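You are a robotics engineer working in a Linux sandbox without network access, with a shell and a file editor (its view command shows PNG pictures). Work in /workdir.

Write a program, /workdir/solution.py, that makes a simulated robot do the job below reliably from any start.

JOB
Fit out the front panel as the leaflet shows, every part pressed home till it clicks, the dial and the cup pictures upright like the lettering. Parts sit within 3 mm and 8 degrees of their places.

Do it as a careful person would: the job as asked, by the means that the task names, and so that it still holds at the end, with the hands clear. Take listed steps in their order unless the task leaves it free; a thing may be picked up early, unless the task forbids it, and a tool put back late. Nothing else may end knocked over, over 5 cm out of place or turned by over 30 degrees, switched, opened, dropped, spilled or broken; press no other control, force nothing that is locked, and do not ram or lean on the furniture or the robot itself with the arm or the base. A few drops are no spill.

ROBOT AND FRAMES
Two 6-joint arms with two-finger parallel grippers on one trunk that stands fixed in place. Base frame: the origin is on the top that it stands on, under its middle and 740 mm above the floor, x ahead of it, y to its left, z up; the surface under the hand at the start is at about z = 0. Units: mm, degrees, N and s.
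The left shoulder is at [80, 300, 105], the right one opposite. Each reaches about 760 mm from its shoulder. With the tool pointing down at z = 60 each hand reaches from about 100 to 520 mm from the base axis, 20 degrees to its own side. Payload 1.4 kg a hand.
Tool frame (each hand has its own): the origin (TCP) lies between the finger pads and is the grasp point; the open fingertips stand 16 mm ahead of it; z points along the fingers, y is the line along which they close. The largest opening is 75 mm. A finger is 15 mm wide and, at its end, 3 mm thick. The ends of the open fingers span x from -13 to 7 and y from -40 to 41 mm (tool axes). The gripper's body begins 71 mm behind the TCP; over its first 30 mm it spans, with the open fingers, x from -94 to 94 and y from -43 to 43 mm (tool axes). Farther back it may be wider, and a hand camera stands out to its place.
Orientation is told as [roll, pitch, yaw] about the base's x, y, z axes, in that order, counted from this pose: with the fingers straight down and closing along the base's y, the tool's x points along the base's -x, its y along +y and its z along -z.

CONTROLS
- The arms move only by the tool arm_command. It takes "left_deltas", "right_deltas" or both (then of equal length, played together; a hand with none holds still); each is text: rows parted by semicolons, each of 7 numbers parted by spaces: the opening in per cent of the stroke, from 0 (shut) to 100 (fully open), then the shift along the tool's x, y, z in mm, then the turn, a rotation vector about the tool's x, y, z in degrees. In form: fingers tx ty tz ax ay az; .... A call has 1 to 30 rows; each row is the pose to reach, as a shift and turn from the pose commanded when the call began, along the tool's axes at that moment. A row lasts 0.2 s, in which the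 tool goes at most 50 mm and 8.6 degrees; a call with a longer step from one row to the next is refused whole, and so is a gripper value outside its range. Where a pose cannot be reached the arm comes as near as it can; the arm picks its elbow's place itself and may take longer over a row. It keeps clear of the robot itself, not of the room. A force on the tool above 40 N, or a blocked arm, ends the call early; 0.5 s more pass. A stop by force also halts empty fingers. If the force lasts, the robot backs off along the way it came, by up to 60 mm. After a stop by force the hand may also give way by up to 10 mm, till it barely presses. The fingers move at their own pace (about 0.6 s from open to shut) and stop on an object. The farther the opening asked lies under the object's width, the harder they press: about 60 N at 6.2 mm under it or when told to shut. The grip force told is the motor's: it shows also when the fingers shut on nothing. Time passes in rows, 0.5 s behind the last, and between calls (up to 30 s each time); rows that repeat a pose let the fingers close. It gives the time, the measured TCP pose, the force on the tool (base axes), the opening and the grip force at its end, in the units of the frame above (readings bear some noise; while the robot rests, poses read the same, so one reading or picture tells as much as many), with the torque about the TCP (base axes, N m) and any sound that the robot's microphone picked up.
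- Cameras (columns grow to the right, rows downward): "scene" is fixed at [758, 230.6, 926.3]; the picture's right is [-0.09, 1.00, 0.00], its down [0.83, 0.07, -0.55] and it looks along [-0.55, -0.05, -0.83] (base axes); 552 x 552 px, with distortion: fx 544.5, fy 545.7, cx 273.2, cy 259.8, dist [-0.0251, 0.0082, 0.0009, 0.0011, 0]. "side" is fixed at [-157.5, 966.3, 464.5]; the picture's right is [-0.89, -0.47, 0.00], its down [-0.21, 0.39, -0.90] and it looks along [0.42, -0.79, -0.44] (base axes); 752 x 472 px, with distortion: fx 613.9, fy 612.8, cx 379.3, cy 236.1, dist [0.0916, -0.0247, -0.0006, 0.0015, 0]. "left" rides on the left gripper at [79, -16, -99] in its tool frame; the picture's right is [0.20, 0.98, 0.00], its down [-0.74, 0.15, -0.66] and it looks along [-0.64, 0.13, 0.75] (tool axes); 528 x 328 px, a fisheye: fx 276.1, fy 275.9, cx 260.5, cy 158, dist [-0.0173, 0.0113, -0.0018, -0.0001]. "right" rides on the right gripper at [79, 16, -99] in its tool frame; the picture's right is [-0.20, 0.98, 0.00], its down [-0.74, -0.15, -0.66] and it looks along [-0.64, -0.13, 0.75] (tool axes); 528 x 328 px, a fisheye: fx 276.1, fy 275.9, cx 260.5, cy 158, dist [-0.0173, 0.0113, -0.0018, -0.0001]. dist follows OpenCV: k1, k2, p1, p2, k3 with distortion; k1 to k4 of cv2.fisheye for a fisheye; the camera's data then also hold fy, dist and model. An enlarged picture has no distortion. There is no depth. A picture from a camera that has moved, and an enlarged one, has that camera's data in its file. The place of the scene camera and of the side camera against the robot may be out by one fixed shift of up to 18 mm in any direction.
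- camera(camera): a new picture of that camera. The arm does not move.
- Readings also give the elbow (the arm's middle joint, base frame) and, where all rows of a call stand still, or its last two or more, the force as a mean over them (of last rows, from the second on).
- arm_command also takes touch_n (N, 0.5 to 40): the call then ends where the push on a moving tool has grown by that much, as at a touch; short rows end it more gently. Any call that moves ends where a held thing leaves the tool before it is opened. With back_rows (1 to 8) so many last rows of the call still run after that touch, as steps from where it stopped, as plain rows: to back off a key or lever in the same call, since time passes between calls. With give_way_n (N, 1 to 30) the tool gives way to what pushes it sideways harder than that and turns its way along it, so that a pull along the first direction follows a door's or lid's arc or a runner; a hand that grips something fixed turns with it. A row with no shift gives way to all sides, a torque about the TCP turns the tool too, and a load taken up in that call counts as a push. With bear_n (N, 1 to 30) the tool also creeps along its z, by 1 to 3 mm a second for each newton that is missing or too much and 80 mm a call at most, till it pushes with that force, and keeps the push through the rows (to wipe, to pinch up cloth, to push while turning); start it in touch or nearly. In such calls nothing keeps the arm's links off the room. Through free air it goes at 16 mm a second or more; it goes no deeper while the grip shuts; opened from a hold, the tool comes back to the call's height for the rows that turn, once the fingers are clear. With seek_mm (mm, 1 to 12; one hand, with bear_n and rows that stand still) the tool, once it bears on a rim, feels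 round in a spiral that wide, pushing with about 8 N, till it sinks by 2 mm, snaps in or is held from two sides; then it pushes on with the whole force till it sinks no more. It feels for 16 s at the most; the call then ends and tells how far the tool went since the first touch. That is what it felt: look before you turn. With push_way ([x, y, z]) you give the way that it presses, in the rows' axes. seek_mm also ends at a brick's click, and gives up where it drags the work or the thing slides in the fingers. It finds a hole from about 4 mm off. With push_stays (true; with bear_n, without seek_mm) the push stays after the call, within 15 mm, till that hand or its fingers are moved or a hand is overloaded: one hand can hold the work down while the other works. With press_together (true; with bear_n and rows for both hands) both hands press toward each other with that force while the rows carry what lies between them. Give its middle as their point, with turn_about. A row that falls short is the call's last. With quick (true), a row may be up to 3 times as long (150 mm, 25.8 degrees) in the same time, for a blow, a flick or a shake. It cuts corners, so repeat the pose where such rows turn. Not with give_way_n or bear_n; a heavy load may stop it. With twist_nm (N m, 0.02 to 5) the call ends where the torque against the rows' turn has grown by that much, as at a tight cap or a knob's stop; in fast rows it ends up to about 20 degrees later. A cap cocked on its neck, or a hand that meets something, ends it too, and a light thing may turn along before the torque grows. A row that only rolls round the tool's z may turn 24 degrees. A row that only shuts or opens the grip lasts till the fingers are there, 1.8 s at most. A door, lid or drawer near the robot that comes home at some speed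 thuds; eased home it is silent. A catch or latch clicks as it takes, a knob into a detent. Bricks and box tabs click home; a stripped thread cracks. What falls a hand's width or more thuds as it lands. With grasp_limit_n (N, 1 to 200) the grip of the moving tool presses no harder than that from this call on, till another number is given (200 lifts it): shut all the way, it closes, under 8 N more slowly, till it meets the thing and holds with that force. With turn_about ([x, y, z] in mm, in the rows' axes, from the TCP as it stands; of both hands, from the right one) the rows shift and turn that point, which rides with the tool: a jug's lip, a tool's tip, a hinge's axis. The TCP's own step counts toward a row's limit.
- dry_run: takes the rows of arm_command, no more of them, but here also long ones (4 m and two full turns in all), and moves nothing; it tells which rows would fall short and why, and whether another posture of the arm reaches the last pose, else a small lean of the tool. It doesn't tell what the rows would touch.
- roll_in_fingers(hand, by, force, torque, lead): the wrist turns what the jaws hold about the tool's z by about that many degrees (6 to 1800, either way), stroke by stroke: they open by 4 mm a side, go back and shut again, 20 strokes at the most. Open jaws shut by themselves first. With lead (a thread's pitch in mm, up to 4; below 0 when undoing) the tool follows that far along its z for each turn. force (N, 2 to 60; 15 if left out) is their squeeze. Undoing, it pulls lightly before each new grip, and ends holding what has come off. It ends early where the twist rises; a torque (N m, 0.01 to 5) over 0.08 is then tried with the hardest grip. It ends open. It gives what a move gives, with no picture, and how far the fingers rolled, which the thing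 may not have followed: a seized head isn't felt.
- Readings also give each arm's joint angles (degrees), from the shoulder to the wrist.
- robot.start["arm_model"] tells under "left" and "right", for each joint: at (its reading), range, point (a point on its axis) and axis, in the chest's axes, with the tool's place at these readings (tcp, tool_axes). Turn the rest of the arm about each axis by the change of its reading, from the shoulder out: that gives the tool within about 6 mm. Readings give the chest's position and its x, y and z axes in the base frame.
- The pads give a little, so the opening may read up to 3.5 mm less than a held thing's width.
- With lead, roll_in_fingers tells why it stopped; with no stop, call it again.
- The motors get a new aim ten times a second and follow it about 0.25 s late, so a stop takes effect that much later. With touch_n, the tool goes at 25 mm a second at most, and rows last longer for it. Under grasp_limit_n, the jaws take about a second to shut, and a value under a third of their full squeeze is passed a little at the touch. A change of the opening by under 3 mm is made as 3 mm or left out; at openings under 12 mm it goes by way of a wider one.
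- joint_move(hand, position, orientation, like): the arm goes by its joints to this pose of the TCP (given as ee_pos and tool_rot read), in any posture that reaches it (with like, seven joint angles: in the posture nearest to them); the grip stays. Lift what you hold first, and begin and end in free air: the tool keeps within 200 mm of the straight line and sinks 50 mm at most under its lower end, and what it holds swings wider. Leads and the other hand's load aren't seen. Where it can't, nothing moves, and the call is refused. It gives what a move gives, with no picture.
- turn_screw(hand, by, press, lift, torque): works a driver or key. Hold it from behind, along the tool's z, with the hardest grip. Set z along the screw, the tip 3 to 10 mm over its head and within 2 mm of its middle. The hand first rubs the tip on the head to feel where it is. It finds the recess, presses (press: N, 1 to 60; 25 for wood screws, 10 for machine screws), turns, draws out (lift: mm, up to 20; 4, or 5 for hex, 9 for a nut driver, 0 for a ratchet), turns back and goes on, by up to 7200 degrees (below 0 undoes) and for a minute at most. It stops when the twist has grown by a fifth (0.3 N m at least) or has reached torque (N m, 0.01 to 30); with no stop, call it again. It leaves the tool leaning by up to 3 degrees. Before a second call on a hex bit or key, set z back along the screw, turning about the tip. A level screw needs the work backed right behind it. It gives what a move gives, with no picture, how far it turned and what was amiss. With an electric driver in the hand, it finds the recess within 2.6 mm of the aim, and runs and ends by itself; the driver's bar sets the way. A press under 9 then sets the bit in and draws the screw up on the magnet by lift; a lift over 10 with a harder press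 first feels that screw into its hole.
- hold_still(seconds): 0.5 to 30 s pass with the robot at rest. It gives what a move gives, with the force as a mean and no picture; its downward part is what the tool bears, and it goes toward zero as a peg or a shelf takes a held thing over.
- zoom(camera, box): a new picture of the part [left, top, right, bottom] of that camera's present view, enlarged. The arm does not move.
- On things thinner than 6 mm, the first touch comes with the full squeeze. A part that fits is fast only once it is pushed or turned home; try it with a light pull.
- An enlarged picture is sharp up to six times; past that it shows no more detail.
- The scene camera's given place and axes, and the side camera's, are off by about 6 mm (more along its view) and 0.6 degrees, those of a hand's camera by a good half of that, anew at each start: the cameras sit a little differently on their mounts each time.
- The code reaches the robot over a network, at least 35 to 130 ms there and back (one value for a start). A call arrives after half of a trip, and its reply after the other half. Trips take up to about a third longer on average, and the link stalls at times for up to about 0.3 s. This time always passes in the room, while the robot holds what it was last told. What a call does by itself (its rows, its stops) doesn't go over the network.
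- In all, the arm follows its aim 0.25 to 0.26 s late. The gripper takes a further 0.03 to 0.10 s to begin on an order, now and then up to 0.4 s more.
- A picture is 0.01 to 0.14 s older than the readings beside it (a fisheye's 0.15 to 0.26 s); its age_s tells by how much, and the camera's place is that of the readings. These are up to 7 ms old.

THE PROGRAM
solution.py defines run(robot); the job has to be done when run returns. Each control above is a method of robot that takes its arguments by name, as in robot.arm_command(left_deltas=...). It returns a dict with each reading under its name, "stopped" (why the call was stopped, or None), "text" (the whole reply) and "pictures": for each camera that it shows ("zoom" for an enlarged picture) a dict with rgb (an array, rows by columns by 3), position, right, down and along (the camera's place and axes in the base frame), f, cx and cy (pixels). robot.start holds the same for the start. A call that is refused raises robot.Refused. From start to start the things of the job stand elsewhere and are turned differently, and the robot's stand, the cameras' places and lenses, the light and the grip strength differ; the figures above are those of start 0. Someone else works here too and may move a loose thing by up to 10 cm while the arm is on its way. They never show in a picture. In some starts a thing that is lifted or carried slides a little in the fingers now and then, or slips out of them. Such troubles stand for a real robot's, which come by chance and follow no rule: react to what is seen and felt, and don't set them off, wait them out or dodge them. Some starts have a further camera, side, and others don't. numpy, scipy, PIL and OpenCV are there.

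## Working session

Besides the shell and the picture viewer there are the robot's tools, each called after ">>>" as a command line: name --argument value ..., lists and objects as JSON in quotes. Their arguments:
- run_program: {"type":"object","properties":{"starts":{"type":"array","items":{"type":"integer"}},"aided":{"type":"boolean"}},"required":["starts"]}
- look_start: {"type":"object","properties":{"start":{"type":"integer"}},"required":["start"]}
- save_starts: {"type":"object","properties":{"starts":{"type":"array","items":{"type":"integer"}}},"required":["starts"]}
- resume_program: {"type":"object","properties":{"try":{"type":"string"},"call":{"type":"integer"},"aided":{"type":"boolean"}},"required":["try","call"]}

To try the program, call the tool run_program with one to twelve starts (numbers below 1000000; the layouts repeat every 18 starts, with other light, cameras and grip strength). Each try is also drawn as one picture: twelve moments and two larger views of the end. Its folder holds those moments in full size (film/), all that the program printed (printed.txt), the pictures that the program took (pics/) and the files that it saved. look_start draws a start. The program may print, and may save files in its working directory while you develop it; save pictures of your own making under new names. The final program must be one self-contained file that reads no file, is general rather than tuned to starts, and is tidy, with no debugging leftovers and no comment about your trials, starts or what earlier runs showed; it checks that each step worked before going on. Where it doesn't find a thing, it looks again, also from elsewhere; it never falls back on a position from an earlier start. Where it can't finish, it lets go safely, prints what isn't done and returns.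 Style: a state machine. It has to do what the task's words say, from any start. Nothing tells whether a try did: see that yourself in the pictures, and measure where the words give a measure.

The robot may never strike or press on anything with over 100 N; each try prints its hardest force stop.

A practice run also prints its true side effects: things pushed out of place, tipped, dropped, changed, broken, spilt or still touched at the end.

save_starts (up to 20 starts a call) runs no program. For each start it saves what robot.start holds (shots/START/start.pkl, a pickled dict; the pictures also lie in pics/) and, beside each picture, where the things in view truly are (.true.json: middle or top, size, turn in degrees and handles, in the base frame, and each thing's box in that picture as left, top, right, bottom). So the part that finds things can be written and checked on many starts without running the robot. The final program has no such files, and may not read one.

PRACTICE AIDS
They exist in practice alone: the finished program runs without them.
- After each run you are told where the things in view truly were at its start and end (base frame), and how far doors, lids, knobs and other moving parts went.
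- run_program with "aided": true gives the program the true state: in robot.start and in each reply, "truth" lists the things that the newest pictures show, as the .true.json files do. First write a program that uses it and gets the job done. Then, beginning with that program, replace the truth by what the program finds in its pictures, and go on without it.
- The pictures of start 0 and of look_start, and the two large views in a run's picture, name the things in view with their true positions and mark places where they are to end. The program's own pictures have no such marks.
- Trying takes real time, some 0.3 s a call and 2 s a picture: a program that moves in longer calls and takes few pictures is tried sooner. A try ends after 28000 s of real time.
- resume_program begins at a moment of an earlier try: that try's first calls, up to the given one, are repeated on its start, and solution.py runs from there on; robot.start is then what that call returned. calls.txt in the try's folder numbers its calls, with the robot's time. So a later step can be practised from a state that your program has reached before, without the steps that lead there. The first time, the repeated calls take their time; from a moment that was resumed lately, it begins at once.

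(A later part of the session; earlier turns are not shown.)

```bash
cd /workdir && cat src/f_fit.py src/g_arm.py
```

```text
# --------------------------------------------------------------------------- fitting shapes to pictures
class Shot(View):
    """An enlarged picture of a hand's camera, with balanced colours. Its pose follows what is learnt about the arm."""

    def __init__(self, data, arm):
        super().__init__(data)
        self.arm, self.q, self.width, self.gain = arm, arm.q, arm.width, mat_gain(self.rgb, arm.gain)
        self._errors = None

    @property
    def pose(self):
        if self._errors is not self.arm.errors:
            self._errors, self._tool = self.arm.errors, self.arm.tool(self.q)
        return self._tool @ self.arm.mount

    def hand(self, grow=1.0):
        return finger_shape(round(self.width * 2) / 2), inv(self.arm.mount), grow

    @functools.lru_cache(8)
    def blurred(self, level):
        return cv2.GaussianBlur(self.rgb * self.gain.astype(np.float32), (0, 0), 0.7 * level)

    def coarse_rays(self):
        return self.rays(np.dstack(np.meshgrid(np.arange(1.5, self.w, 4), np.arange(1.5, self.h, 4))))

    def covered(self, screens):
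        """Which of the coarse rays meet these shapes, each given with its pose in the camera's frame and a margin."""
        rays = self.coarse_rays() * 2000
        hit = np.zeros(rays.shape[:2], bool)
        for shape, T, grow in screens:
            hit[~hit] = shape.first_hit(inv(T)[:3, 3], apply(inv(T), rays[~hit]), grow)[0] < 1
        return hit

    def shows(self, pts, screens):
        """Which of these points of the camera's frame are in the picture and behind none of the screens."""
        shown = self.inside(self.pixels(pts), 4) & (pts[..., 2] > 15)
        for shape, T, grow in screens:
            shown[shown] = shape.first_hit(inv(T)[:3, 3], apply(inv(T), pts[shown]), grow)[0] > 1
        return shown

    def sample(self, uv, level=1):
        uv = np.asarray(uv, np.float32)
        flat = uv.reshape(-1, uv.shape[-2], 2)
        return cv2.remap(self.blurred(level), flat[..., 0], flat[..., 1], cv2.INTER_LINEAR, borderMode=cv2.BORDER_REPLICATE).reshape(uv.shape[:-1] + (3,))


class Matches:
    """Points on a shape's edges and where the picture shows those edges, within reach pixels of them."""

    def __init__(self, shot, shape, T, reach, step, screens=()):
        self.shot, eye = shot, inv(T)[:3, 3]
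        edge, share = shape.outline(eye, step)
        pts, tangent = shape.on_edges(edge, share)
        cam = apply(T, pts)
        uv = shot.pixels(cam)
        d = shot.pixels(cam + 0.1 * tangent @ T[:3, :3].T) - uv
        length = np.linalg.norm(d, axis=1)
        keep = shot.shows(cam, screens) & (length * cam[:, 2] > 0.02 * shot.f[0])
        self.edge, self.share, self.pts, uv = edge[keep], share[keep], pts[keep], uv[keep]
        self.normal = np.stack([d[keep, 1], -d[keep, 0]], 1) / length[keep, None]
        self.target, self.weight = uv, np.zeros(len(uv))
        if len(uv):
            self._search(uv, shape.tone[self.edge], reach)

    def _search(self, uv, tone, reach):
        level = 1 if reach <= 12 else 2 if reach <= 30 else 3
        n = int(math.ceil(reach / level)) + 3
        t = np.arange(-n, n + 1) * float(level)
        rgb = self.shot.sample(uv[:, None] + t[None, :, None] * self.normal[:, None], level)
        slope = np.linalg.norm(rgb[:, 2:] - rgb[:, :-2], axis=2)
        like = likeness(colour_features(rgb), tone[:, None])
        inner, outer, mid = np.maximum(like[:, 6:], like[:, 5:-1]), np.minimum(like[:, :-6], like[:, 1:-5]), slope[:, 2:-2]
        outer *= (tone != TONE_NAMES.index("chrome"))[:, None]
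        peak = (mid >= slope[:, 1:-3]) & (mid >= slope[:, 3:-1])
        quality = peak * mid ** 2 / (mid ** 2 + 15.0 ** 2) * (0.05 + 0.95 * inner) * (1 - 0.7 * outer)
        k = (quality * np.exp(-0.5 * (t[3:-3] / reach) ** 2) * mid ** 0.25).argmax(1)
        rows = np.arange(len(uv))
        a, b, c = slope[rows, k + 1], slope[rows, k + 2], slope[rows, k + 3]
        offset = t[k + 3] + level * np.clip(0.5 * (a - c) / np.minimum(a - 2 * b + c, -1e-6), -0.5, 0.5)
        self.target, self.weight = uv + offset[:, None] * self.normal, quality[rows, k]

    def residuals(self, T):
        """Pixels by which the points miss their edges, and how these change with a shift and turn in the shape's axes."""
        cam = apply(T, self.pts)
        g = self.normal * self.shot.f / cam[:, 2:]
        g = np.column_stack([g, -(g * cam[:, :2]).sum(1) / cam[:, 2]]) @ T[:3, :3]
        return ((self.shot.pixels(cam) - self.target) * self.normal).sum(1), np.hstack([g, np.cross(self.pts, g) * math.radians(1)])


def nudged(T, step):
    return T @ pose(rot(step[3:]), step[:3])


def step_between(A, B):
    """The step by which A is nudged to B."""
    D = inv(A) @ B
    return np.concatenate([D[:3, 3], rotvec(D[:3, :3])])


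def offset_from(T, T0, frame=np.eye(3)):
    """Shift and turn of T from T0, along the axes of the given frame."""
    return np.concatenate([(T[:3, 3] - T0[:3, 3]) @ frame, rotvec(T[:3, :3] @ T0[:3, :3].T) @ frame])


def near(T0, sigma, frame=np.eye(3)):
    """A prior for fit: the pose lies within these standard deviations of T0."""
    return lambda T: offset_from(T, T0, frame) / np.asarray(sigma, float)


class Fit:
    """A shape's pose T in the frame of a camera, fitted to one or more pictures that it took from one place.

    support is the share of the shape's visible edges that the pictures bear out, the near ones above all; count is their number.
    """

    def __init__(self, shots, shape, T, prior, reaches, step, screens=()):
        self.T, self.support, self.count, self.cov = T, 0.0, 0, np.eye(6) * 1e4
        for reach in reaches:
            self.matches = [m for m in (Matches(s, shape, self.T, reach, step, screens) for s in shots) if len(m.pts)]
            if sum(len(m.pts) for m in self.matches) < 8:
                return
            for _ in range(3):
                self._improve(prior, reach)
        r = np.concatenate([m.residuals(self.T)[0] for m in self.matches])
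        w = np.concatenate([m.weight for m in self.matches])
        nearness = np.concatenate([apply(self.T, m.pts)[:, 2] ** -2.0 for m in self.matches])
        self.count, self.support = len(r), float(np.average(np.minimum(1.0, w / 0.5) * np.exp(-0.5 * (r / 1.2) ** 2), weights=nearness))

    @property
    def merit(self):
        return self.support * self.count / (self.count + 30.0)

    def _improve(self, prior, reach):
        r, J = (np.concatenate(x) for x in zip(*[m.residuals(self.T) for m in self.matches]))
        scale = max(0.6, reach / 3.5)
        w = np.concatenate([m.weight for m in self.matches]) / (1 + (r / scale) ** 2) ** 2 / (2 * scale) ** 2
        self._step(r, J, w, prior)

    def _step(self, r, J, w, prior):
        p = prior(self.T)
        Jp = np.array([(prior(nudged(self.T, 0.01 * e)) - p) / 0.01 for e in np.eye(6)]).T
        self.cov = np.linalg.inv(J.T @ (J * w[:, None]) + Jp.T @ Jp + 1e-6 * np.eye(6))
        self.T = nudged(self.T, -self.cov @ (J.T @ (w * r) + Jp.T @ p))


class DialFit(Fit):
    """The gauge's pose, fitted to the print on its dial, since its chrome ring shows more edges than it has."""
    POINTS = np.dstack([*np.meshgrid(DIAL_SPAN, DIAL_SPAN), np.full(DIAL_INK.shape, DIAL_Z)])
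    TURNED = [cv2.GaussianBlur(cv2.warpAffine(DIAL_INK, cv2.getRotationMatrix2D((60, 60), -a, 1), (121, 121)), (0, 0), 1.2)[::3, ::3] for a in range(0, 360, 5)]

    def __init__(self, shot, T, prior, screens):
        self.shot, self.T, self.support, self.count, self.cov = shot, T, 0.0, 0, np.eye(6) * 1e4
        self.shown = shot.shows(apply(T, self.POINTS), screens) & (np.hypot(*self.POINTS[..., :2].T) < 22.4)
        if self.shown.sum() < 2500:
            return
        spin = self._spin()
        self.T = T @ spin
        self.shown = shot.shows(apply(self.T, self.POINTS), screens) & (np.hypot(*self.POINTS[..., :2].T) < 22.4)
        for blur in (1.6, 1.6, 1.6, 1.6, 1.1, 1.1, 1.1, 0.7, 0.7, 0.7, 0.45, 0.45, 0.45):
            self._align(blur, lambda T: prior(T @ inv(spin)))
        self.count = int(self.shown.sum() / 30)

    def _ink(self):
        green = self.shot.sample(self.shot.pixels(apply(self.T, self.POINTS)))[..., 1]
        paper = cv2.morphologyEx(green, cv2.MORPH_CLOSE, np.ones((15, 15)))
        return np.clip(1.25 * (1 - green / (paper + 1)) - 0.06, 0, 1) * self.shown

    def _spin(self):
        """The turn that lays the print on the picture best, with the hub up to 5 mm off."""
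        ink = np.pad(cv2.GaussianBlur(self._ink().astype(np.float32), (0, 0), 2)[::3, ::3], 4)
        scores = np.array([cv2.matchTemplate(ink, turned - turned.mean(), cv2.TM_CCORR) for turned in self.TURNED])
        k, v, u = np.unravel_index(scores.argmax(), scores.shape)
        return shift((u - 4) * 3 * DIAL_CELL, (v - 4) * 3 * DIAL_CELL, 0) @ turn(0, 0, 5 * k)

    def _align(self, blur, prior):
        seen, printed = (cv2.GaussianBlur(x.astype(np.float32), (0, 0), blur / DIAL_CELL) for x in (self._ink(), DIAL_INK * self.shown))
        seen *= printed.sum() / max(seen.sum(), 1e-6)
        g = np.dstack(np.gradient((seen + printed) / 2, DIAL_CELL)[::-1])[self.shown]
        pts, r = self.POINTS[self.shown], (seen - printed)[self.shown]
        ray = pts - inv(self.T)[:3, 3]
        g = np.column_stack([g, -(g * ray[:, :2]).sum(1) / ray[:, 2]])
        self.support = max(0.0, float(np.corrcoef(seen[self.shown] + 1e-6 * pts[:, 0], printed[self.shown])[0, 1]))
        self._step(r, np.hstack([g, np.cross(pts, g) * math.radians(1)]), np.full(len(r), 0.012 / blur ** 2 / np.mean(r ** 2)), prior)
# --------------------------------------------------------------------------- moving an arm
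OPEN = 75.0
FINGERTIP = np.array([1.5, 0.0, 16.0])


class Blocked(Exception):
    """A move was stopped."""


class NoWay(Blocked):
    """A move wasn't begun, as there is no way to make it."""


class Arm:
    """An arm with its hand and camera. Poses are true ones, angles q are in terms of the motors' readings.

    errors: the joints' offsets, their sag in degrees per N m, and how far the TCP lay from its reading at the start.
    kin is the arm as its motors tell it, real as it is. load is the weight in N that the hand carries at point.
    barred: the angles at which, and on the way to which, it has been stopped. way_back: the last aims before a stop.
    """
    SAG = np.array([0.0, 0.05, 0.16, 0.55, 0.85, 1.7])
    STIFFNESS = np.array([72.0, 74.0, 74.0, 14.0, 14.0, 12.0])
    FRICTION = np.array([0.42, 0.35, 0.35, 0.66, 0.66, 0.62])
    FRICTION_PER_LOAD = np.array([0.0, 0.075, 0.085, 0.0, 0.0, 0.0])
    FRICTION_MIDDLE = np.array([0.0, -0.05, -0.22, -0.06, 0.0, 0.0])
    SUBSETS = [np.array([k >> j & 1 for j in range(6)], bool) for k in range(1, 64)]

    def __init__(self, robot, hand):
        self.robot, self.hand, self.side = robot, hand, 1 if hand == "left" else -1
        self.kin = Kinematics(robot.start["arm_model"][hand], np.array(robot.start["chest position"], float))
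        self.opening, self.gain, self.clicks, self.anchored = OPEN, None, 0, False
        self.load, self.point, self.bias, self.barred, self.way_back = 0.0, FINGERTIP, np.zeros(6), [], []
        self.take(robot.start)
        self.first, self.aim = self.q, self.kin.fk(self.q)
        self.learn(np.concatenate([np.zeros(6), self.SAG, np.zeros(3)]))
        self.fisheye = View(robot.start["pictures"][hand])
        self.mount = pose((inv(self.aim) @ self.fisheye.T)[:3, :3], (79.2, -16.3 * self.side, -99.8))

    def take(self, reply):
        self.reply = reply
        self.q = self.kin.ik(pose(from_rpy(reply[self.hand + "_tool_rot"]), reply[self.hand + "_ee_pos"]))
        joints = self.kin.from_reading(reply[self.hand + "_joint angles"])
        if not np.abs(self.q - joints).max() < 1.0:
            self.q = joints
        self.width = float(reply[self.hand + "_grip_width"])
        self.listen(reply)

    def listen(self, reply):
        """Counts the parts that click home, less those that pop out again."""
        for line in re.findall("heard.*", reply["text"]):
            self.clicks += ("snap" in line or "click" in line) - ("pop" in line)
        return reply

    def true_angles(self, q, errors=None):
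        errors = self.errors if errors is None else errors
        return q + errors[:6] + errors[6:12] * self.kin.loads(q)

    def built_with(self, errors):
        real = copy.copy(self.kin)
        real.base = real.base + errors[12:] + (real.fk(self.first) - real.fk(self.true_angles(self.first, errors)))[:3, 3]
        return real

    def learn(self, errors):
        self.errors, self.real = errors, self.built_with(errors)

    def tool(self, q=None, errors=None):
        return (self.real if errors is None else self.built_with(errors)).fk(self.true_angles(self.q if q is None else q, errors))

    def angles_for(self, T):
        q = wanted = self.real.ik(T)
        for _ in range(0 if np.isnan(q).any() else 2):
            q = q + wanted - self.true_angles(q)
        return q

    def lead(self, q, way, force=np.zeros(3)):
        """The aim that brings the soft joints to q when they move this way, and lets the hand exert a force."""
        aim = q + self.bias + self.FRICTION_MIDDLE
        if force.any() or self.load:
            pushing, bearing = self.kin.torques(self.true_angles(q), self.point, np.array([force, self.load * EZ]))
            aim += np.degrees((pushing + bearing) / self.STIFFNESS) + pushing * self.errors[6:12]
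            way = np.clip(way + pushing, -1, 1)
        aim += (self.FRICTION + self.FRICTION_PER_LOAD * np.abs(self.kin.loads(q))) * way
        aim[2] = max(aim[2], 4.0)
        return self.kin.fk(np.clip(aim, self.kin.low + 0.2, self.kin.high - 0.2))

    def command(self, aims, **options):
        """Plays these aims of the tool, with further rows between them where a step is too long. Raises Blocked at a stop."""
        rows = [self.aim]
        for aim in aims:
            mm, degrees = apart(rows[-1], aim)
            n, start = int(max(mm / 48, degrees / 8.3)) + 1, rows[-1]
            rows += [blend(start, aim, (k + 1) / n) for k in range(n)]
        for batch in np.array_split(np.array(rows[1:]), math.ceil((len(rows) - 1) / 30)):
            text = "; ".join(" ".join(f"{v:.3f}" for v in (self.opening / OPEN * 100, *step_between(self.aim, aim))) for aim in batch)
            self.take(self.robot.arm_command(**{self.hand + "_deltas": text}, **options))
            short = re.search(r"out of reach.*?row (\d+).*?short by ([\d.]+) mm and ([\d.]+)", self.reply["text"])
            if self.reply["stopped"] or "out of reach" in self.reply["text"]:
                self.way_back, aim = [], self.kin.fk(self.q)
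                if short and not self.reply["stopped"]:
                    *passed, missed = [self.aim, *batch[:int(short[1])]]
                    share = np.divide([float(short[2]), float(short[3])], np.add(apart(passed[-1], missed), 0.01)).max()
                    self.way_back, aim = passed[:-3:-1], blend(missed, passed[-1], min(1.0, share))
                self.aim, self.anchored = aim, False
                self.barred += [self.q, self.kin.ik(rows[-1])]
                raise Blocked(self.reply["stopped"] or "out of reach")
            self.aim = batch[-1]

    def follow(self, path, step=40.0):
        """Goes through these angles in rows of at most step mm."""
        aims, q = [], self.q
        for goal in path:
            way = np.sign(goal - q) * (np.abs(goal - q) > 0.1)
            aims += [self.lead(x, way) for x in np.linspace(q, goal, 2 + int(np.abs(goal - q).max() * 20 / step))[1:]]
            q = goal
        rows = [self.aim]
        for aim, following in zip(aims, aims[1:]):
            mm, degrees = apart(rows[-1], following)
            if mm > step or degrees > 8.2 * min(1.0, step / 25):
                rows.append(aim)
        self.command(rows[1:] + [aims[-1], aims[-1], self.lead(q, 0)])

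    def line(self, T, step=15.0):
        start = self.tool()
        mm, degrees = apart(start, T)
        n = int(max(mm / 25, degrees / 10)) + 1
        path = np.array([self.angles_for(blend(start, T, (k + 1) / n)) for k in range(n)])
        if np.isnan(path).any():
            raise NoWay("out of reach")
        self.follow(path, step)

    def settle(self, T, point, tolerance, tries=5, weights=(1.0, 1.0, 0.7, 0.6, 0.6, 0.8)):
        """Brings a point of the tool to where it lies at pose T, with as few joints as will do, since each slips unevenly."""
        for _ in range(tries):
            here = self.tool() @ shift(*point)
            miss = offset_from(T @ shift(*point), here) * weights
            if np.linalg.norm(miss) < tolerance:
                break
            J = self.kin.jacobian(self.true_angles(self.q), point) * np.array(weights)[:, None]
            best = (np.inf, None)
            for moved in self.SUBSETS:
                dq = np.zeros(6)
                dq[moved] = np.linalg.solve(J[:, moved].T @ J[:, moved] + 0.01 * np.eye(moved.sum()), J[:, moved].T @ miss)
                best = min(best, (np.sum((J @ dq - miss) ** 2) + np.sum((0.13 * J[:, moved]) ** 2), dq), key=lambda x: x[0])
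            if best[0] > np.sum(miss ** 2) * 1.6:
                break
            way, goal = np.sign(best[1]), self.q + best[1]
            self.command([self.lead(self.q + best[1] * s, way * (0.6 + 0.4 * s)) for s in (0.0, 0.3, 0.6, 0.85, 1.0, 1.0)] + [self.lead(goal, 0)])
            self.bias = np.clip(self.bias + 0.5 * (goal - self.q), -1.0, 1.0)
        return offset_from(T @ shift(*point), self.tool() @ shift(*point))

    def press(self, q, newtons, since=0.0):
        """Builds up a push straight down, toward angles that the hand has nearly reached."""
        start = self.q if since == 0 else q
        way = np.sign(q - start) * (np.abs(q - start) > 0.1)
        self.command([self.lead(start + (q - start) * s, way, -EZ * (since + (newtons - since) * s)) for s in (0.25, 0.5, 0.75, 1, 1, 1)])

    def rub(self, q, newtons):
        """Pushes down, and more and more sideways in a direction that goes round, so that a chamfer slips off a rim."""
        ways = [share * rot((0, 0, 40 * k)) @ EX - EZ for k, share in enumerate([*np.linspace(0.2, 1, 27), 0, 0, 0])]
        self.command([self.lead(q, 0, newtons * way) for way in ways])

    def relax(self, since):
        """Ends a push, with the hand where it is. The arm is left a little bent, so that it doesn't pull."""
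        q = self.q - 0.55 * self.kin.torques(self.true_angles(self.q), self.point, -EZ) * since * self.errors[6:12]
        self.command([self.lead(q, 0, -EZ * since * s) for s in (0.6, 0.3, 0, 0)])

    def back_out(self):
        """After a stop: goes back a little the way it came, and up, as far as these moves succeed."""
        if self.way_back:
            with contextlib.suppress(Blocked):
                self.command(self.way_back)
        with contextlib.suppress(Blocked):
            self.command([raised(self.aim, dz) for dz in (15, 30, 30)])
        self.anchor()

    def anchor(self):
        """In free air: makes the aim, which a stop leaves uncertain, known again."""
        self.bias = np.zeros(6)
        if not self.anchored:
            aim = self.lead(self.q, 0)
            self.take(self.robot.joint_move(hand=self.hand, position=aim[:3, 3].tolist(), orientation=to_rpy(aim[:3, :3]),
                                            like=self.kin.to_reading(self.q).tolist()))
            self.aim, self.anchored = aim, not self.reply["stopped"]

    def grip(self, opening, **options):
        self.opening = min(OPEN, opening)
        self.command([self.aim] * 3, **options)

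    def zoom(self, box):
        shot = Shot(self.listen(self.robot.zoom(camera=self.hand, box=[int(round(v)) for v in box]))["pictures"]["zoom"], self)
        self.gain = shot.gain
        return shot

    def look(self, point, size):
        """An enlarged picture of a field about size mm wide around a point."""
        at = apply(inv(self.tool() @ self.mount), point)
        half = min(max(size / 2 * self.fisheye.f[0] / np.linalg.norm(at), 35), self.fisheye.h / 2)
        u, v = np.clip(self.fisheye.pixels(at), half, [self.fisheye.w - half, self.fisheye.h - half])
        return self.zoom((u - half, v - half, u + half, v + half))

    def find_fingers(self):
        """Refines where the camera sits on the hand, from a picture of the open fingers."""
        shot, fingers, given = self.zoom((130, 68, 390, 328)), finger_shape(self.width), self.mount

        def prior(T):
            return offset_from(inv(T), given) / np.array([4, 4, 4, 0.35, 0.35, 0.35])
        starts = [np.zeros(3), *(5 * np.eye(3)), *(-5 * np.eye(3))]
        fit = max((Fit([shot], fingers, inv(shift(*s) @ given), prior, (30, 20, 12, 8, 5, 3), 1.5) for s in starts), key=lambda f: f.support)
        if fit.support > 0.5:
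            self.mount = inv(fit.T)
        return fit.support > 0.5


class Calibration:
    """A Kalman filter for the panel's place and both arms' joint offsets and sag, fed by sightings of the panel."""
    SCATTER = np.random.default_rng(1).normal(size=(30, 6)) * np.linspace(0, 1.4, 30)[np.r_[0, 29:0:-1], None] ** 0.5

    def __init__(self, arms, x, y, yaw, earlier=None):
        self.arms, self.place = arms, np.array([x, y, yaw], float)
        self.cov = np.diag(np.array(([0.6, 0.7, 0.9, 2.8, 2.0, 2.8, 0.01, 0.05, 0.07, 0.3, 0.4, 1.0, 2, 2, 2]) * 2 + [15, 15, 4]) ** 2)
        if earlier:
            self.cov[:30, :30] = earlier.cov[:30, :30]

    def panel(self, place=None):
        x, y, yaw = self.place if place is None else place
        return pose(rot((0, 0, yaw)), (x, y, PANEL_TOP))

    def loosen(self, mm):
        self.cov[-3:, -3:] += np.diag([mm, mm, mm / 4]) ** 2

    def _compare(self, shot, T, change):
        """With the state changed so: how the panel should lie from its pose T in the picture, the slope of that, and its noise."""
        arm = shot.arm
        index = np.r_[15 * self.arms.index(arm) + np.arange(15), 30:33]

        def miss(x):
            return step_between(T, inv(arm.tool(shot.q, x[:15]) @ arm.mount) @ self.panel(x[15:]))
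        x, H, lever = np.concatenate([arm.errors, self.place]) + change[index], np.zeros((6, 33)), np.eye(6)
        here = miss(x)
        H[:, index] = np.array([(miss(x + 0.01 * e) - here) / 0.01 for e in np.eye(18)]).T
        lever[:3, 3:] = np.cross(inv(arm.mount @ T)[:3, 3], np.eye(3)).T * math.radians(1)
        return here, H, lever @ np.diag([1.0, 1.0, 1.0, 0.35, 0.35, 0.35]) ** 2 @ lever.T

    def fit(self, shot, screens=()):
        """The best fit of the panel to a picture, begun from poses as widely scattered as its place is in doubt."""
        expected = inv(shot.pose) @ self.panel()
        _, H, noise = self._compare(shot, expected, np.zeros(33))
        root = np.linalg.cholesky(H @ self.cov @ H.T + noise)
        whiten, best = np.linalg.inv(root) / 4, None
        for k, scatter in enumerate(self.SCATTER):
            fit = Fit([shot], PANEL, nudged(expected, root @ scatter), lambda T: whiten @ step_between(expected, T),
                      (24, 14, 8, 5, 3) if k % 2 else (14, 8, 5, 3), 3.0, [shot.hand(), *screens])
            best = fit if best is None or fit.merit > best.merit else best
            if best.support > 0.88 and best.count > 80:
                break
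        return best

    def update(self, shot, fit):
        """Takes in a sighting, unless it is poor or too far from what is known."""
        if fit.support < 0.7 or fit.count < 40:
            return False
        change = np.zeros(33)
        for _ in range(3):
            miss, H, noise = self._compare(shot, fit.T, change)
            innovation, spread = H @ change - miss, H @ self.cov @ H.T + noise + fit.cov
            gain = self.cov @ H.T @ np.linalg.inv(spread)
            change = gain @ innovation
        self.surprise = float(innovation @ np.linalg.solve(spread, innovation))
        if self.surprise > 45:
            return False
        for k, arm in enumerate(self.arms):
            arm.learn(arm.errors + change[15 * k:15 * k + 15])
        self.place, self.cov = self.place + change[30:], self.cov - gain @ H @ self.cov
        return True
```

```bash
cd /workdir && cat src/h_parts.py src/i_terrain.py src/j_plan.py
```

```text
# --------------------------------------------------------------------------- what each part is and how it may be held
def tipped(degrees, toward=0.0):
    """The direction that lies this far from a part's z, toward that bearing."""
    return rot((0, 0, toward)) @ rot((0, degrees, 0)) @ EZ


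class Part:
    """A part to be fitted.

    seat: its pose on the panel when it is home. entry: its height above the seat when its foot meets the rim.
    loose: the greatest such height at which it may be let go. spins: turns about its z that leave it as it was.
    rests: its directions that point up when it lies flat; leans: those when it lies on the edge of something.
    pinches: bearing, width and height of the lines along which the fingers may close; they reach depth farther.
    Those at another height than the first are for tight places.
    top: where it is pressed. cues: the kinds of spot that may be this part. least: the quality from which a sighting counts,
    least_blank: that for one without its picture. end_on: the angle from its z within which its head hides the rest of it.
    """
    spins, depth, drop_tilt, weight = [0], 5.0, 15.0, 0.0
    pictured, round, tries, least, least_blank, end_on = False, False, 10, 0.3, 0.3, 0

    def __init__(self, name, shape, cues, seat):
        self.name, self.shape, self.cues, self.seat = name, shape, cues, shift(*seat)
        self.pose, self.handled, self.home = None, False, False
        grips = [(turn(0, 0, bearing - 90) @ shift(0, 0, z) @ pose(TOOL_DOWN) @ turn(0, tilt, 0) @ shift(-2, 0, self.depth - 16), width, z)
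                 for bearing, width, z in self.pinches for tilt in range(-180, 180, 4)]
        self.grips, self.widths, heights = (np.array(x, float) for x in zip(*grips))
        self.awkward = 7.0 * (heights != heights[0])
        self.turns = np.array([turn(0, 0, a) for a in self.spins])

    def resting(self, up, yaw, point):
        """Its pose with this direction of it pointing up and its lowest corner at the height of the point."""
        R = rot((0, 0, yaw)) @ align(up, EZ)
        return pose(R, point - EZ * (self.shape.verts @ R[2]).min())

    def misfit(self, T, seat):
        """How far T lies beside and above the seat in mm, and by how many degrees it is tilted and turned."""
        D = inv(seat) @ T
        yaw = rotvec(align(D[:3, 2], EZ) @ D[:3, :3])[2]
        turned = 0.0 if len(self.spins) > 2 else min(abs(wrap(yaw - a)) for a in self.spins)
        return math.hypot(D[0, 3], D[1, 3]), D[2, 3], between(D[:3, 2], EZ), turned

    def seated(self, T, seat):
        """Its pose on the seat that is nearest to T."""
        if len(self.spins) > 2:
            return pose(align(T[:3, 2], seat[:3, 2]) @ T[:3, :3], seat[:3, 3])
        return min(seat @ self.turns, key=lambda home: apart(home, T)[1])

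    def fit(self, shot, T, prior, reaches, screens):
        return Fit([shot], self.shape, T, prior, reaches, 1.0, screens)

    def nearest_rest(self, R):
        """The orientation nearest to R in which it lies flat."""
        ups = [rot((0, 0, spin)) @ up for up in self.rests for spin in (range(0, 360, 3) if self.round else self.spins)]
        return align(R @ max(ups, key=lambda up: R[2] @ up), EZ) @ R

    def turned_by(self, A, B):
        """The least angle between two poses of it, as they look."""
        if self.round:
            return between(A[:3, 2], B[:3, 2])
        return min(angle(A[:3, :3].T @ B[:3, :3] @ spin[:3, :3]) for spin in self.turns)


class Cap(Part):
    pinches = [(0, 22, 0), (90, 20, 0), (180, 22, 0), (270, 20, 0)]
    rests, leans = [EZ, EX, -EX, EY, -EY, -EZ], [tipped(30, a) for a in range(0, 360, 45)]
    entry, loose, depth, top, pictured, tries = 6.7, 3.5, -1.0, 8.5, True, 24

    def __init__(self, colour, x):
        self.spins, self.least_blank = [0, 180] if colour == "red" else [0], 0.52 if colour == "white" else 0.3
        super().__init__(colour + " cap", cap_shape(colour), ["white", "dark"] if colour == "white" else [colour], (x, 0, 8.8))


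class Gauge(Part):
    pinches = [(a, 54, 12.5) for a in range(0, 360, 15)]
    rests, leans = [EZ, -EZ] + [tipped(80, a) for a in range(0, 360, 90)], [tipped(20)]
    entry, loose, top, weight, pictured, round, tries, least = 22.1, 12.0, 16.9, 4.0, True, True, 4, 0.5

    def __init__(self):
        super().__init__("gauge", gauge_shape(), ["white", "dark", "black"], (-125, 0, -4.6))

    def fit(self, shot, T, prior, reaches, screens):
        fit = super().fit(shot, T, prior, reaches, screens)
        if not fit.count or between(-fit.T[:3, 3], fit.T[:3, 2]) > 72:
            return fit
        fit.support *= 0.6
        return max([fit] + [DialFit(shot, start, prior, screens) for start in (T, fit.T)], key=lambda f: f.merit)


class Lens(Part):
    pinches, spins = [(90, 17.5, 9.5), (90, 12, -6)], list(range(0, 360, 15))
    rests, leans = [tipped(81)], [tipped(62), tipped(102), EZ]
    entry, loose, top, drop_tilt, round, end_on = 20.0, 11.0, 17.0, 5.0, True, 24

    def __init__(self, colour, tone, y):
        super().__init__(colour + " lens", lens_shape(tone), [colour, "black"], (100, y, -3))


class Rocker(Part):
    pinches, spins = [(0, 27, 5.5), (90, 35, 5.5), (90, 28, 15), (90, 29, -8)], [0, 180]
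    rests, leans = [EZ, tipped(82), tipped(82, 90), -EZ], [tipped(58), tipped(58, 90), tipped(105)]
    entry, loose, top, end_on = 20.0, 11.0, 14.0, 15

    def __init__(self):
        super().__init__("rocker", rocker_shape(), ["red", "black"], (141.8, 0, -3.5))


class Knob(Part):
    pinches, spins = [(90, 42, 0)], list(range(0, 360, 15))
    rests, leans = [EZ, EX, -EZ], [tipped(20)]
    entry, loose, depth, top, round = 14.0, 6.0, 6.0, 14.0, True

    def __init__(self, name, x):
        super().__init__(name, knob_shape(), ["brown"], (x, 0, 20))


def parts_in_order():
    """The parts in the order of the leaflet's steps."""
    return ([Cap(colour, x) for colour, x in zip(CAP_PICTURES, SOCKET_X)]
            + [Gauge(), Lens("orange", "orange", -22), Lens("green", "lime", 22), Rocker()]
            + [Knob(name, x) for name, x in zip(("steam knob", "water knob"), SHAFT_X)])
# --------------------------------------------------------------------------- what stands on the bench
class Terrain:
    """The height of everything on the bench, on a grid of millimetres."""
    CORNER, SIZE = np.array([-300, -800]), (1200, 1600)

    def __init__(self, heights=None):
        self.heights = np.zeros(self.SIZE, np.float32) if heights is None else heights.copy()
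        self._widened, self._rolled = {}, {}

    def stack(self, pts, height):
        """Raises the ground under the hull of these points to that height."""
        hull = cv2.convexHull((np.asarray(pts)[:, 1::-1] - self.CORNER[::-1]).astype(np.float32))[:, 0]
        low = np.clip(hull.min(0).astype(int) - 1, 0, self.SIZE[::-1])
        patch = self.heights[low[1]:max(0, int(hull[:, 1].max()) + 2), low[0]:max(0, int(hull[:, 0].max()) + 2)]
        if patch.size:
            mask = cv2.fillConvexPoly(np.zeros(patch.shape, np.uint8), np.round((hull - low) * 16).astype(np.int32), 1, shift=4)
            np.maximum(patch, np.float32(height), out=patch, where=mask > 0)

    def add(self, shape, T):
        for solid in shape.solids:
            pts = apply(T, solid.verts)
            self.stack(pts, pts[:, 2].max() + (3 if solid.tone == TONE_NAMES.index("chrome") else 0))

    def _lookup(self, grid, cell, pts):
        i, j = (np.clip(((pts[..., k] - self.CORNER[k] + 0.5) / cell).astype(np.int32), 0, grid.shape[k] - 1) for k in (0, 1))
        return grid[i, j]

    def height(self, pts, margin=0):
        """The greatest height within margin mm of each point."""
        if margin not in self._widened:
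            self._widened[margin] = cv2.dilate(self.heights, cv2.getStructuringElement(cv2.MORPH_ELLIPSE, (2 * margin + 1,) * 2))
        return self._lookup(self._widened[margin], 1, np.asarray(pts, float))

    def ball_gap(self, pts, radius):
        """How far balls around these points could sink."""
        if radius not in self._rolled:
            coarse = cv2.dilate(self.heights, np.ones((4, 4), np.uint8), anchor=(0, 0))[::4, ::4]
            span = np.arange(-(radius // 4), radius // 4 + 1) * 4.0
            under = radius ** 2 - span[:, None] ** 2 - span ** 2
            self._rolled[radius] = ndimage.grey_dilation(coarse, footprint=under >= 0, structure=np.sqrt(np.maximum(under, 0)))
        return pts[..., 2] - self._lookup(self._rolled[radius], 4, pts)


FINGER_EDGE = np.array([(7, 16), (1.5, 16), (-4, 16), (-9.5, 10.6), (-15, 5.3), (-26, -4.5), (-37, -14), (-48, -23), (-59, -32), (-70, -41), (-81, -49),
                        (8, 8), (8.5, 0), (8.5, -12), (9, -30), (9, -50)])


def on_hand(T, x, y, z):
    """For a stack of the tool's poses: the points that have these coordinates in it."""
    return T[:, None, :3, 3] + sum(np.asarray(v, float)[..., None] * T[:, None, :3, k] for k, v in enumerate((x, y, z)))


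def on_links(joints, axes):
    """Middles of balls that cover the wrist's motor, the wrist and the forearm."""
    forearm = joints[:, 2:3] + (joints[:, 3:4] - joints[:, 2:3]) * np.array([1.0, 0.8, 0.55, 0.3])[:, None]
    return np.concatenate([joints[:, 4:5] - 66 * axes[:, 4:5], joints[:, 4:5], forearm], 1)


def hand_gaps(arm, terrain, q, shut, wide):
    """For a stack of true angles, with the fingers anywhere from shut to wide apart: how far the hand could sink
    till the fingers touch, till they come within 5 mm of a wall, and till the rest of the hand or the arm touches."""
    T, joints, axes = arm.real.chain(q)
    shut, wide = (np.broadcast_to(w, len(T))[:, None] / 2 for w in (shut, wide))
    x, z = FINGER_EDGE.T
    inner, outer = np.interp(z, [-50, -12, 16], [2.7, 0.7, 0]), np.interp(z, [-50, -12, 16], [22, 6.3, 2.3])
    fingers = on_hand(T, np.tile(x, 4), np.hstack([shut + inner, wide + outer, -shut - inner, -wide - outer]), np.tile(z, 4))
    rails = on_hand(T, [-85, -55, -28, -1] * 3, (wide + 18) * np.repeat([1, -1, 0], 4), [-56, -64, -72, -72] * 3)
    rest = np.hstack([terrain.ball_gap(np.hstack([rails, on_hand(T, [-85, 45], [0, -12 * arm.side], [-109])]), 10),
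                      terrain.ball_gap(on_hand(T, [87], [-18 * arm.side], [-109]), 20), terrain.ball_gap(on_links(joints, axes), 40)])
    return (fingers[..., 2] - terrain.height(fingers, 1)).min(1), (fingers[..., 2] - terrain.height(fingers, 5)).min(1), rest.min(1)


def from_segment(pts, a, b):
    share = ((pts - a) * (b - a)).sum(-1, keepdims=True) / ((b - a) ** 2).sum(-1, keepdims=True)
    return np.linalg.norm(pts - a - np.clip(share, 0, 1) * (b - a), axis=-1)


def from_block(*excess):
    """The distance to a box or cylinder, from how far the points lie beyond each of its faces."""
    return np.sqrt(sum(np.maximum(e, 0) ** 2 for e in excess)) + np.minimum(functools.reduce(np.maximum, excess), 0)


def body_gap(arm, q, wide):
    """For a stack of true angles: the room between the arm and the robot's mast, foot and upper arm, or where it was stopped."""
    gap, wide = np.full(len(q), 99.0), np.broadcast_to(wide, len(q))[:, None] / 2
    for stop in arm.barred:
        gap = np.fmin(gap, 3.5 * np.abs(q - arm.true_angles(stop)).max(1) - 20)
    for kin, angles in ((arm.real, q), (arm.kin, q - arm.errors[:6])):
        T, joints, axes = kin.chain(angles)
        k = (np.hypot(*(T[:, :2, 3] - kin.base[:2]).T) < 290) | (np.hypot(*T[:, :2, 3].T) < 260) | (q[:, 0] * arm.side < -70)
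        T, joints, axes = T[k], joints[k], axes[k]
        pts = np.hstack([on_hand(T, [-83, -40, 3, 1, -10, -45, -3], side * (wide[k] + [24, 19, 19, 1, 4, 10, 10]), [-65, -74, -74, 11, -12, -42, -42])
                         for side in (1, -1)] + [on_hand(T, [89, 53, -79], np.array([-18, -4, 0]) * arm.side, [-113, -106, -90]), on_links(joints, axes)])
        radius, z, foot = np.hypot(pts[..., 0], pts[..., 1]), pts[..., 2], np.abs(pts - kin.base)
        room = np.minimum.reduce([from_segment(pts, np.array([11.0, 0, 50]), np.array([-165.0, 0, 550])) - 29,
                                  from_block(radius - 60, z - 53), from_block(radius - 38, z - 103),
                                  from_block(foot[..., 0] - 44, foot[..., 1] - 108, z - 64), np.linalg.norm(pts - joints[:, 1:2], axis=2) - 53])
        room[:, :19] = np.minimum(room[:, :19], from_segment(pts[:, :19], joints[:, 1:2], joints[:, 2:3]) - 44)
        gap[k] = np.minimum(gap[k], (room - ([9, 3, 3, 1, 4, 7, 7] * 2 + [7, 3, 14, 30, 35, 40, 45, 45, 45])).min(1))
    return gap
# --------------------------------------------------------------------------- planning
LIFT = 35.0
PICK_SPARE, SEAT_SPARE = 14.0, 6.0
REGRIP_COST = 14.0


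def shortfall(value, enough, scale):
    return (np.maximum(0.0, enough - value) / scale) ** 2


def tilt_of(T):
    return np.degrees(np.arccos(np.clip(-T[..., 2, 2], -1, 1)))


def alike(hands, other):
    return np.einsum("...ij,ij", hands[..., :3, :3], other[:3, :3]) > 2.93


def joint_room(arm, T):
    q = arm.real.ik(T)
    return q, arm.kin.slack(q - arm.errors[:6])


def strain(arm, terrain, T, widths, spare, rise=0.0, lift=LIFT):
    """The cost of having the hand at each pose, or rise mm over it, with the lift above it; and how far it could sink from there."""
    shape = T.shape[:-2]
    T, widths = T.reshape(-1, 4, 4), np.broadcast_to(widths, shape).ravel()
    cost, gap = np.full(len(T), np.inf), np.zeros(len(T))
    k = np.nonzero((T[:, 2, 2] < -0.45) & (np.abs(T[:, 2, 1]) < 0.55))[0]
    (q, room), (above, room_above) = joint_room(arm, T[k]), joint_room(arm, raised(T[k], lift))
    room = np.minimum(room, room_above + 1)
    k, q, above, room = (x[room > 3] for x in (k, q, above, room))
    if len(k):
        wide = np.minimum(OPEN, widths[k] + spare)
        tips, walls, body = hand_gaps(arm, terrain, q, widths[k], wide)
        own = np.minimum(body_gap(arm, q, wide), body_gap(arm, above, wide))
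        fair = (shortfall(room, 14, 4) + shortfall(body + rise, 16, 5) + 4 * (walls + rise < 0) + shortfall(tips + rise, 3, 2)
                + shortfall(own, 22, 4) + (tilt_of(T[k]) / 25) ** 2 + (T[k, 2, 1] / 0.17) ** 2)
        cost[k], gap[k] = np.where((tips + rise > 0.3) & (body + rise > 2) & (own > 0), fair, np.inf), np.minimum(tips, body - 3)
    return cost.reshape(shape), gap.reshape(shape)


class Planner:
    """Chooses grips, and where a part is put down between two grips, so that it ends on its seat at the least cost.

    tried: the arms and poses of the hand with which it has been at its seat before; each such try makes the like cost more.
    KNACKS are ways to take a part in a tight place, each with its cost: the hand rolled, held higher, or opened less.
    """
    KNACKS = sorted(((roll / 8) ** 2 + rise ** 2 / 2 + (PICK_SPARE - spare) * 0.8, roll, rise, spare)
                    for roll in (0, -15, 15, -30, 30) for rise in (0, 2, 4) for spare in (PICK_SPARE, 7))

    def __init__(self, part, seat, terrains, spots, tried):
        self.part, self.seat, self.terrains, self.spots, self.tried = part, seat, terrains, spots, tried
        self.onward = {arm: self.seat_costs(arm, part.grips, part.widths)[0].min(0) for arm in terrains}
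        self.stops = self.stop_values = None

    def seat_costs(self, arm, grips, widths):
        """By the part's spin and by grip: the cost of seating it, and the height over the seat at which it is let go."""
        T = (self.seat @ self.part.turns)[:, None] @ grips
        cost, gap = strain(arm, self.terrains[arm], T, widths, SEAT_SPARE, self.part.loose, self.part.entry + 22)
        eye = (T @ arm.mount)[..., :3, 3] - self.seat[:3, 3]
        cost += shortfall(eye[..., 2], 85, 35) + 60 * self.part.pictured * (eye[..., 2] < 0.47 * np.linalg.norm(eye, axis=-1))
        cost += sum(4 * alike(T, hand) for other, hand in self.tried if other is arm)
        return cost + 2.0 * (gap < 1) + 0.5 * (tilt_of(T) / 25) ** 2, np.clip(1.5 - gap, 0, self.part.loose)

    def pick_costs(self, arm, poses):
        """By pose, spin and grip: the cost of taking the part up."""
        T = (poses[:, None] @ self.part.turns)[:, :, None] @ self.part.grips
        return strain(arm, self.terrains[arm], T, self.part.widths, PICK_SPARE)[0] + self.part.awkward

    def put_costs(self, arm, grips, widths):
        """By stop, spin and grip: the cost of putting the part down, and the hand's pose. It may be let go a little tilted."""
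        rests = (self.stops[:, None] @ self.part.turns)[:, :, None]
        T = rests @ grips
        pitch = np.degrees(np.arctan2(T[..., 2, 0], -T[..., 2, 2]))
        eased = np.round(np.sign(pitch) * np.clip(np.abs(pitch) - 34, 0, self.part.drop_tilt) / 5) * 5
        for a in np.unique(eased[eased != 0]):
            T[eased == a] = T[eased == a] @ shift(2, 0, 14) @ turn(0, -a, 0) @ shift(-2, 0, -14)
            T[eased == a, 2, 3] += self.part.shape.radius * 0.01 * abs(a)
        return strain(arm, self.terrains[arm], T, widths, PICK_SPARE)[0] + 0.3 * np.abs(eased), T

    def allow_regrips(self):
        """Adds the ways that lead by the free spots of the bench; tells whether these are new."""
        if self.stops is not None or not len(self.spots):
            return False
        part = self.part
        self.stops = np.array([part.resting(up, yaw, spot) for spot in self.spots for up in part.rests
                               for yaw in range(0, 360, 360 if len(part.pinches) * len(part.spins) > 12 and abs(up[2]) > 0.99 and not part.pictured else 30)])
        picks = {arm: self.pick_costs(arm, self.stops).min(1) for arm in self.terrains}
        puts = {arm: self.put_costs(arm, part.grips, part.widths)[0].min(1) for arm in self.terrains}
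        for _ in range(4):
            self.stop_values = REGRIP_COST + np.min([(picks[arm] + self.onward[arm]).min(1) for arm in self.terrains], 0)
            for arm in self.terrains:
                self.onward[arm] = np.minimum(self.onward[arm], (puts[arm] + self.stop_values[:, None]).min(0))
        return True

    def pick(self, T, shunned=(), hand=None):
        """The arm, the hand's pose and its opening for taking the part up from pose T; None if there is no way.

        Poses like the shunned ones cost more, and those like the given pose of the hand less.
        """
        best = self._pick(T, self.KNACKS[:1], shunned, hand)
        if best[0] > 10:
            best = self._pick(T, self.KNACKS, shunned, hand)
        if best[0] > REGRIP_COST + 6 and self.allow_regrips():
            best = self._pick(T, self.KNACKS, shunned, hand)
        return best[1]

    def _pick(self, T, knacks, shunned, hand):
        """A part that seems sunk into what it lies on shows that the hand is so much higher than it is thought to be."""
        best, plain, pts = (np.inf, None), (T @ self.part.turns)[:, None] @ self.part.grips, apply(T, self.part.shape.verts)
        for extra, roll, rise, spare in knacks:
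            if extra >= best[0]:
                break
            hands, widths = raised(plain @ turn(0, 0, roll), rise), self.part.widths + abs(roll) / 6
            for arm, terrain in self.terrains.items():
                sunk = np.clip(min(terrain.height(pts).min(), BOARD_TOP) - pts[:, 2].min(), 0, 6)
                cost = strain(arm, terrain, hands, widths, spare, sunk)[0] + self.onward[arm] + self.part.awkward + extra
                cost += sum(12 * alike(hands, failed) for other, failed in shunned if other is arm) - (0 if hand is None else 3 * alike(hands, hand))
                s, g = np.unravel_index(cost.argmin(), cost.shape)
                best = min(best, (cost[s, g], (arm, hands[s, g], min(OPEN, widths[g] + spare))), key=lambda x: x[0])
        return best

    def carry(self, arm, grip, width, may_seat=True):
        """For a part that is held: ("seat", the hand's pose, the height of letting go), ("stop", the hand's pose, 0) or None."""
        cost, release = (x[:, 0] for x in self.seat_costs(arm, grip[None], width))
        cost, s = cost + (0 if may_seat else np.inf), cost.argmin()
        if cost[s] > REGRIP_COST + 8:
            self.allow_regrips()
        if self.stops is not None:
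            put, hands = self.put_costs(arm, grip[None], width)
            total = put[..., 0] + np.minimum(self.stop_values, 500)[:, None] + np.linalg.norm(self.stops[:, :3, 3] - arm.tool()[:3, 3], axis=1)[:, None] / 300
            k = np.unravel_index(total.argmin(), total.shape)
            if total[k] < cost[s]:
                return "stop", hands[k][0], 0.0
        return ("seat", self.seat @ self.part.turns[s] @ grip, float(release[s])) if np.isfinite(cost[s]) else None


PRESS_POSES = np.array([pose(rot((0, 0, yaw)) @ TOOL_DOWN @ rot((lean, tilt, 0))) @ shift(*-FINGERTIP)
                        for yaw in range(0, 360, 10) for tilt in range(-36, 37, 6) for lean in (-15, 0, 15)])


def pressing_pose(arm, terrain, point):
    """The cost and the pose of the best way to press on a point with the shut fingers."""
    T = shift(*point) @ PRESS_POSES
    cost = strain(arm, terrain, T, 0.0, 2.0)[0] + (tilt_of(T) / 12) ** 2 + np.linalg.norm(T[:, :3, :3] - arm.tool()[:3, :3], axis=(1, 2)) / 2
    return float(cost.min()), T[cost.argmin()]


VIEW_POSES = np.array([pose(rot((0, 0, yaw)) @ TOOL_DOWN @ rot((0, tilt, 0))) @ shift(-5, 0, -back)
                       for yaw in range(0, 360, 15) for tilt in range(-45, 31, 15) for back in (65, 100, 150, 220)])


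def viewpoint(arm, terrain, point, facing=None, used=()):
    """The cost and the pose of the best view of a point, toward a face of it if given, and away from the eyes already used."""
    T = shift(*point) @ VIEW_POSES
    q, room = joint_room(arm, T)
    T, q, room = T[room > 4], q[room > 4], room[room > 4]
    if not len(T):
        return np.inf, None
    tips, _, body = hand_gaps(arm, terrain, q, OPEN, OPEN)
    clear = np.minimum.reduce([tips, body, body_gap(arm, q, OPEN)])
    sight = (T @ arm.mount)[:, :3, 3] - point
    far = np.linalg.norm(sight, axis=1)
    way = sight / far[:, None]
    line = point + way[:, None] * np.arange(30, 150, 8.0)[:, None]
    cost = (shortfall(room, 10, 4) + shortfall(clear, 40, 8) + ((far - 180) / 50) ** 2 + np.abs(q - arm.q).max(1) / 90
            + 20 * (line[..., 2] < terrain.height(line, 5)).any(1) + 1e4 * (clear < 15))
    cost += shortfall(way[:, 2], 0.85, 0.12) if facing is None else shortfall(way @ facing, 0.75, 0.1) + shortfall(way[:, 2], 0.6, 0.1)
    for eye in used:
        cost += shortfall(np.linalg.norm(way - unit(eye - point), axis=1), 0.6, 0.15)
    return float(cost.min()), T[cost.argmin()]


def tucked(azimuth, roll=0.0):
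    return np.array([azimuth, -14.0, 92.0, 92.0, 0.0, roll])


def route(arm, terrain, goal, load=None):
    """Angles to pass on the way to the goal angles, well clear of everything; None if there is no such way.
    load: the middle, in the tool's frame, of a part that is held."""
    def lifted(q, dz):
        up = arm.angles_for(raised(arm.tool(q), dz))
        return [up] if dz and arm.kin.slack(up) > 1 else []

    def cost(way):
        corners = [arm.q] + way + [goal]
        q = np.vstack([np.linspace(a, b, 2 + int((np.abs(b - a) / [2, 2, 2, 4, 4, 6]).max())) for a, b in zip(corners, corners[1:])]) + bent
        T, wide = arm.real.fk(q), max(arm.width, arm.opening)
        _, walls, body = hand_gaps(arm, terrain, q, arm.width, wide)
        gaps = [walls, body, body_gap(arm, q, wide), terrain.ball_gap(apply_each(T, (0, 0, 5)), 10) + 5]
        gap = np.min(gaps + ([] if load is None else [terrain.ball_gap(apply_each(T, load), 20)]), 0)
        travel = np.concatenate([[0], np.cumsum(np.linalg.norm(np.diff(T[:, :3, 3], axis=0), axis=1))])

        def wanted(clearance, enough):
            return np.minimum(enough, np.minimum(clearance[0] + 0.3 * travel, clearance[-1] + 0.3 * (travel[-1] - travel)))
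        if (gap < np.minimum(wanted(gap, 22) - 12, 6)).any():
            return np.inf
        return len(q) / 10 + travel[-1] / 150 + shortfall(gap, wanted(gap, 22), 3).max() + shortfall(T[:, 2, 3], wanted(T[:, 2, 3], 80), 12).max()
    middle = (arm.q + goal) / 2
    bent = arm.true_angles(middle) - middle
    ways = [lifted(arm.q, a) + lifted(goal, b) for a, b in ((0, 0), (30, 0), (0, 30), (30, 30), (60, 30), (30, 60), (70, 70))]
    ways += [lifted(arm.q, a) + via + lifted(goal, a) for a in (0, 35) for via in (
        [tucked(middle[0], middle[5])], [tucked(arm.q[0], arm.q[5]), tucked(goal[0], goal[5])], [tucked(arm.q[0], goal[5]), tucked(goal[0], goal[5])],
        [tucked(arm.q[0], arm.q[5]), tucked(goal[0], arm.q[5]), tucked(goal[0], goal[5])])]
    best, chance = min(((cost(way), way) for way in ways), key=lambda x: x[0]), np.random.default_rng(0)
    for k in range(400):
        if best[0] < 25 + k / 4:
            break
        vias = [arm.q + (goal - arm.q) * share * chance.uniform(0.5, 1.3, 6) + chance.normal([0, -12, 0, 0, 0, 0], [20, 10, 18, 18, 15, 15])
                for share in ((0.5,), (0.15, 0.85))[k % 2]]
        if all(arm.kin.slack(via) > 3 for via in vias):
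            way = lifted(arm.q, chance.choice([0, 25])) + vias + lifted(goal, chance.choice([0, 25]))
            best = min(best, (cost(way), way), key=lambda x: x[0])
    return best[1] + [goal] if np.isfinite(best[0]) else None
```

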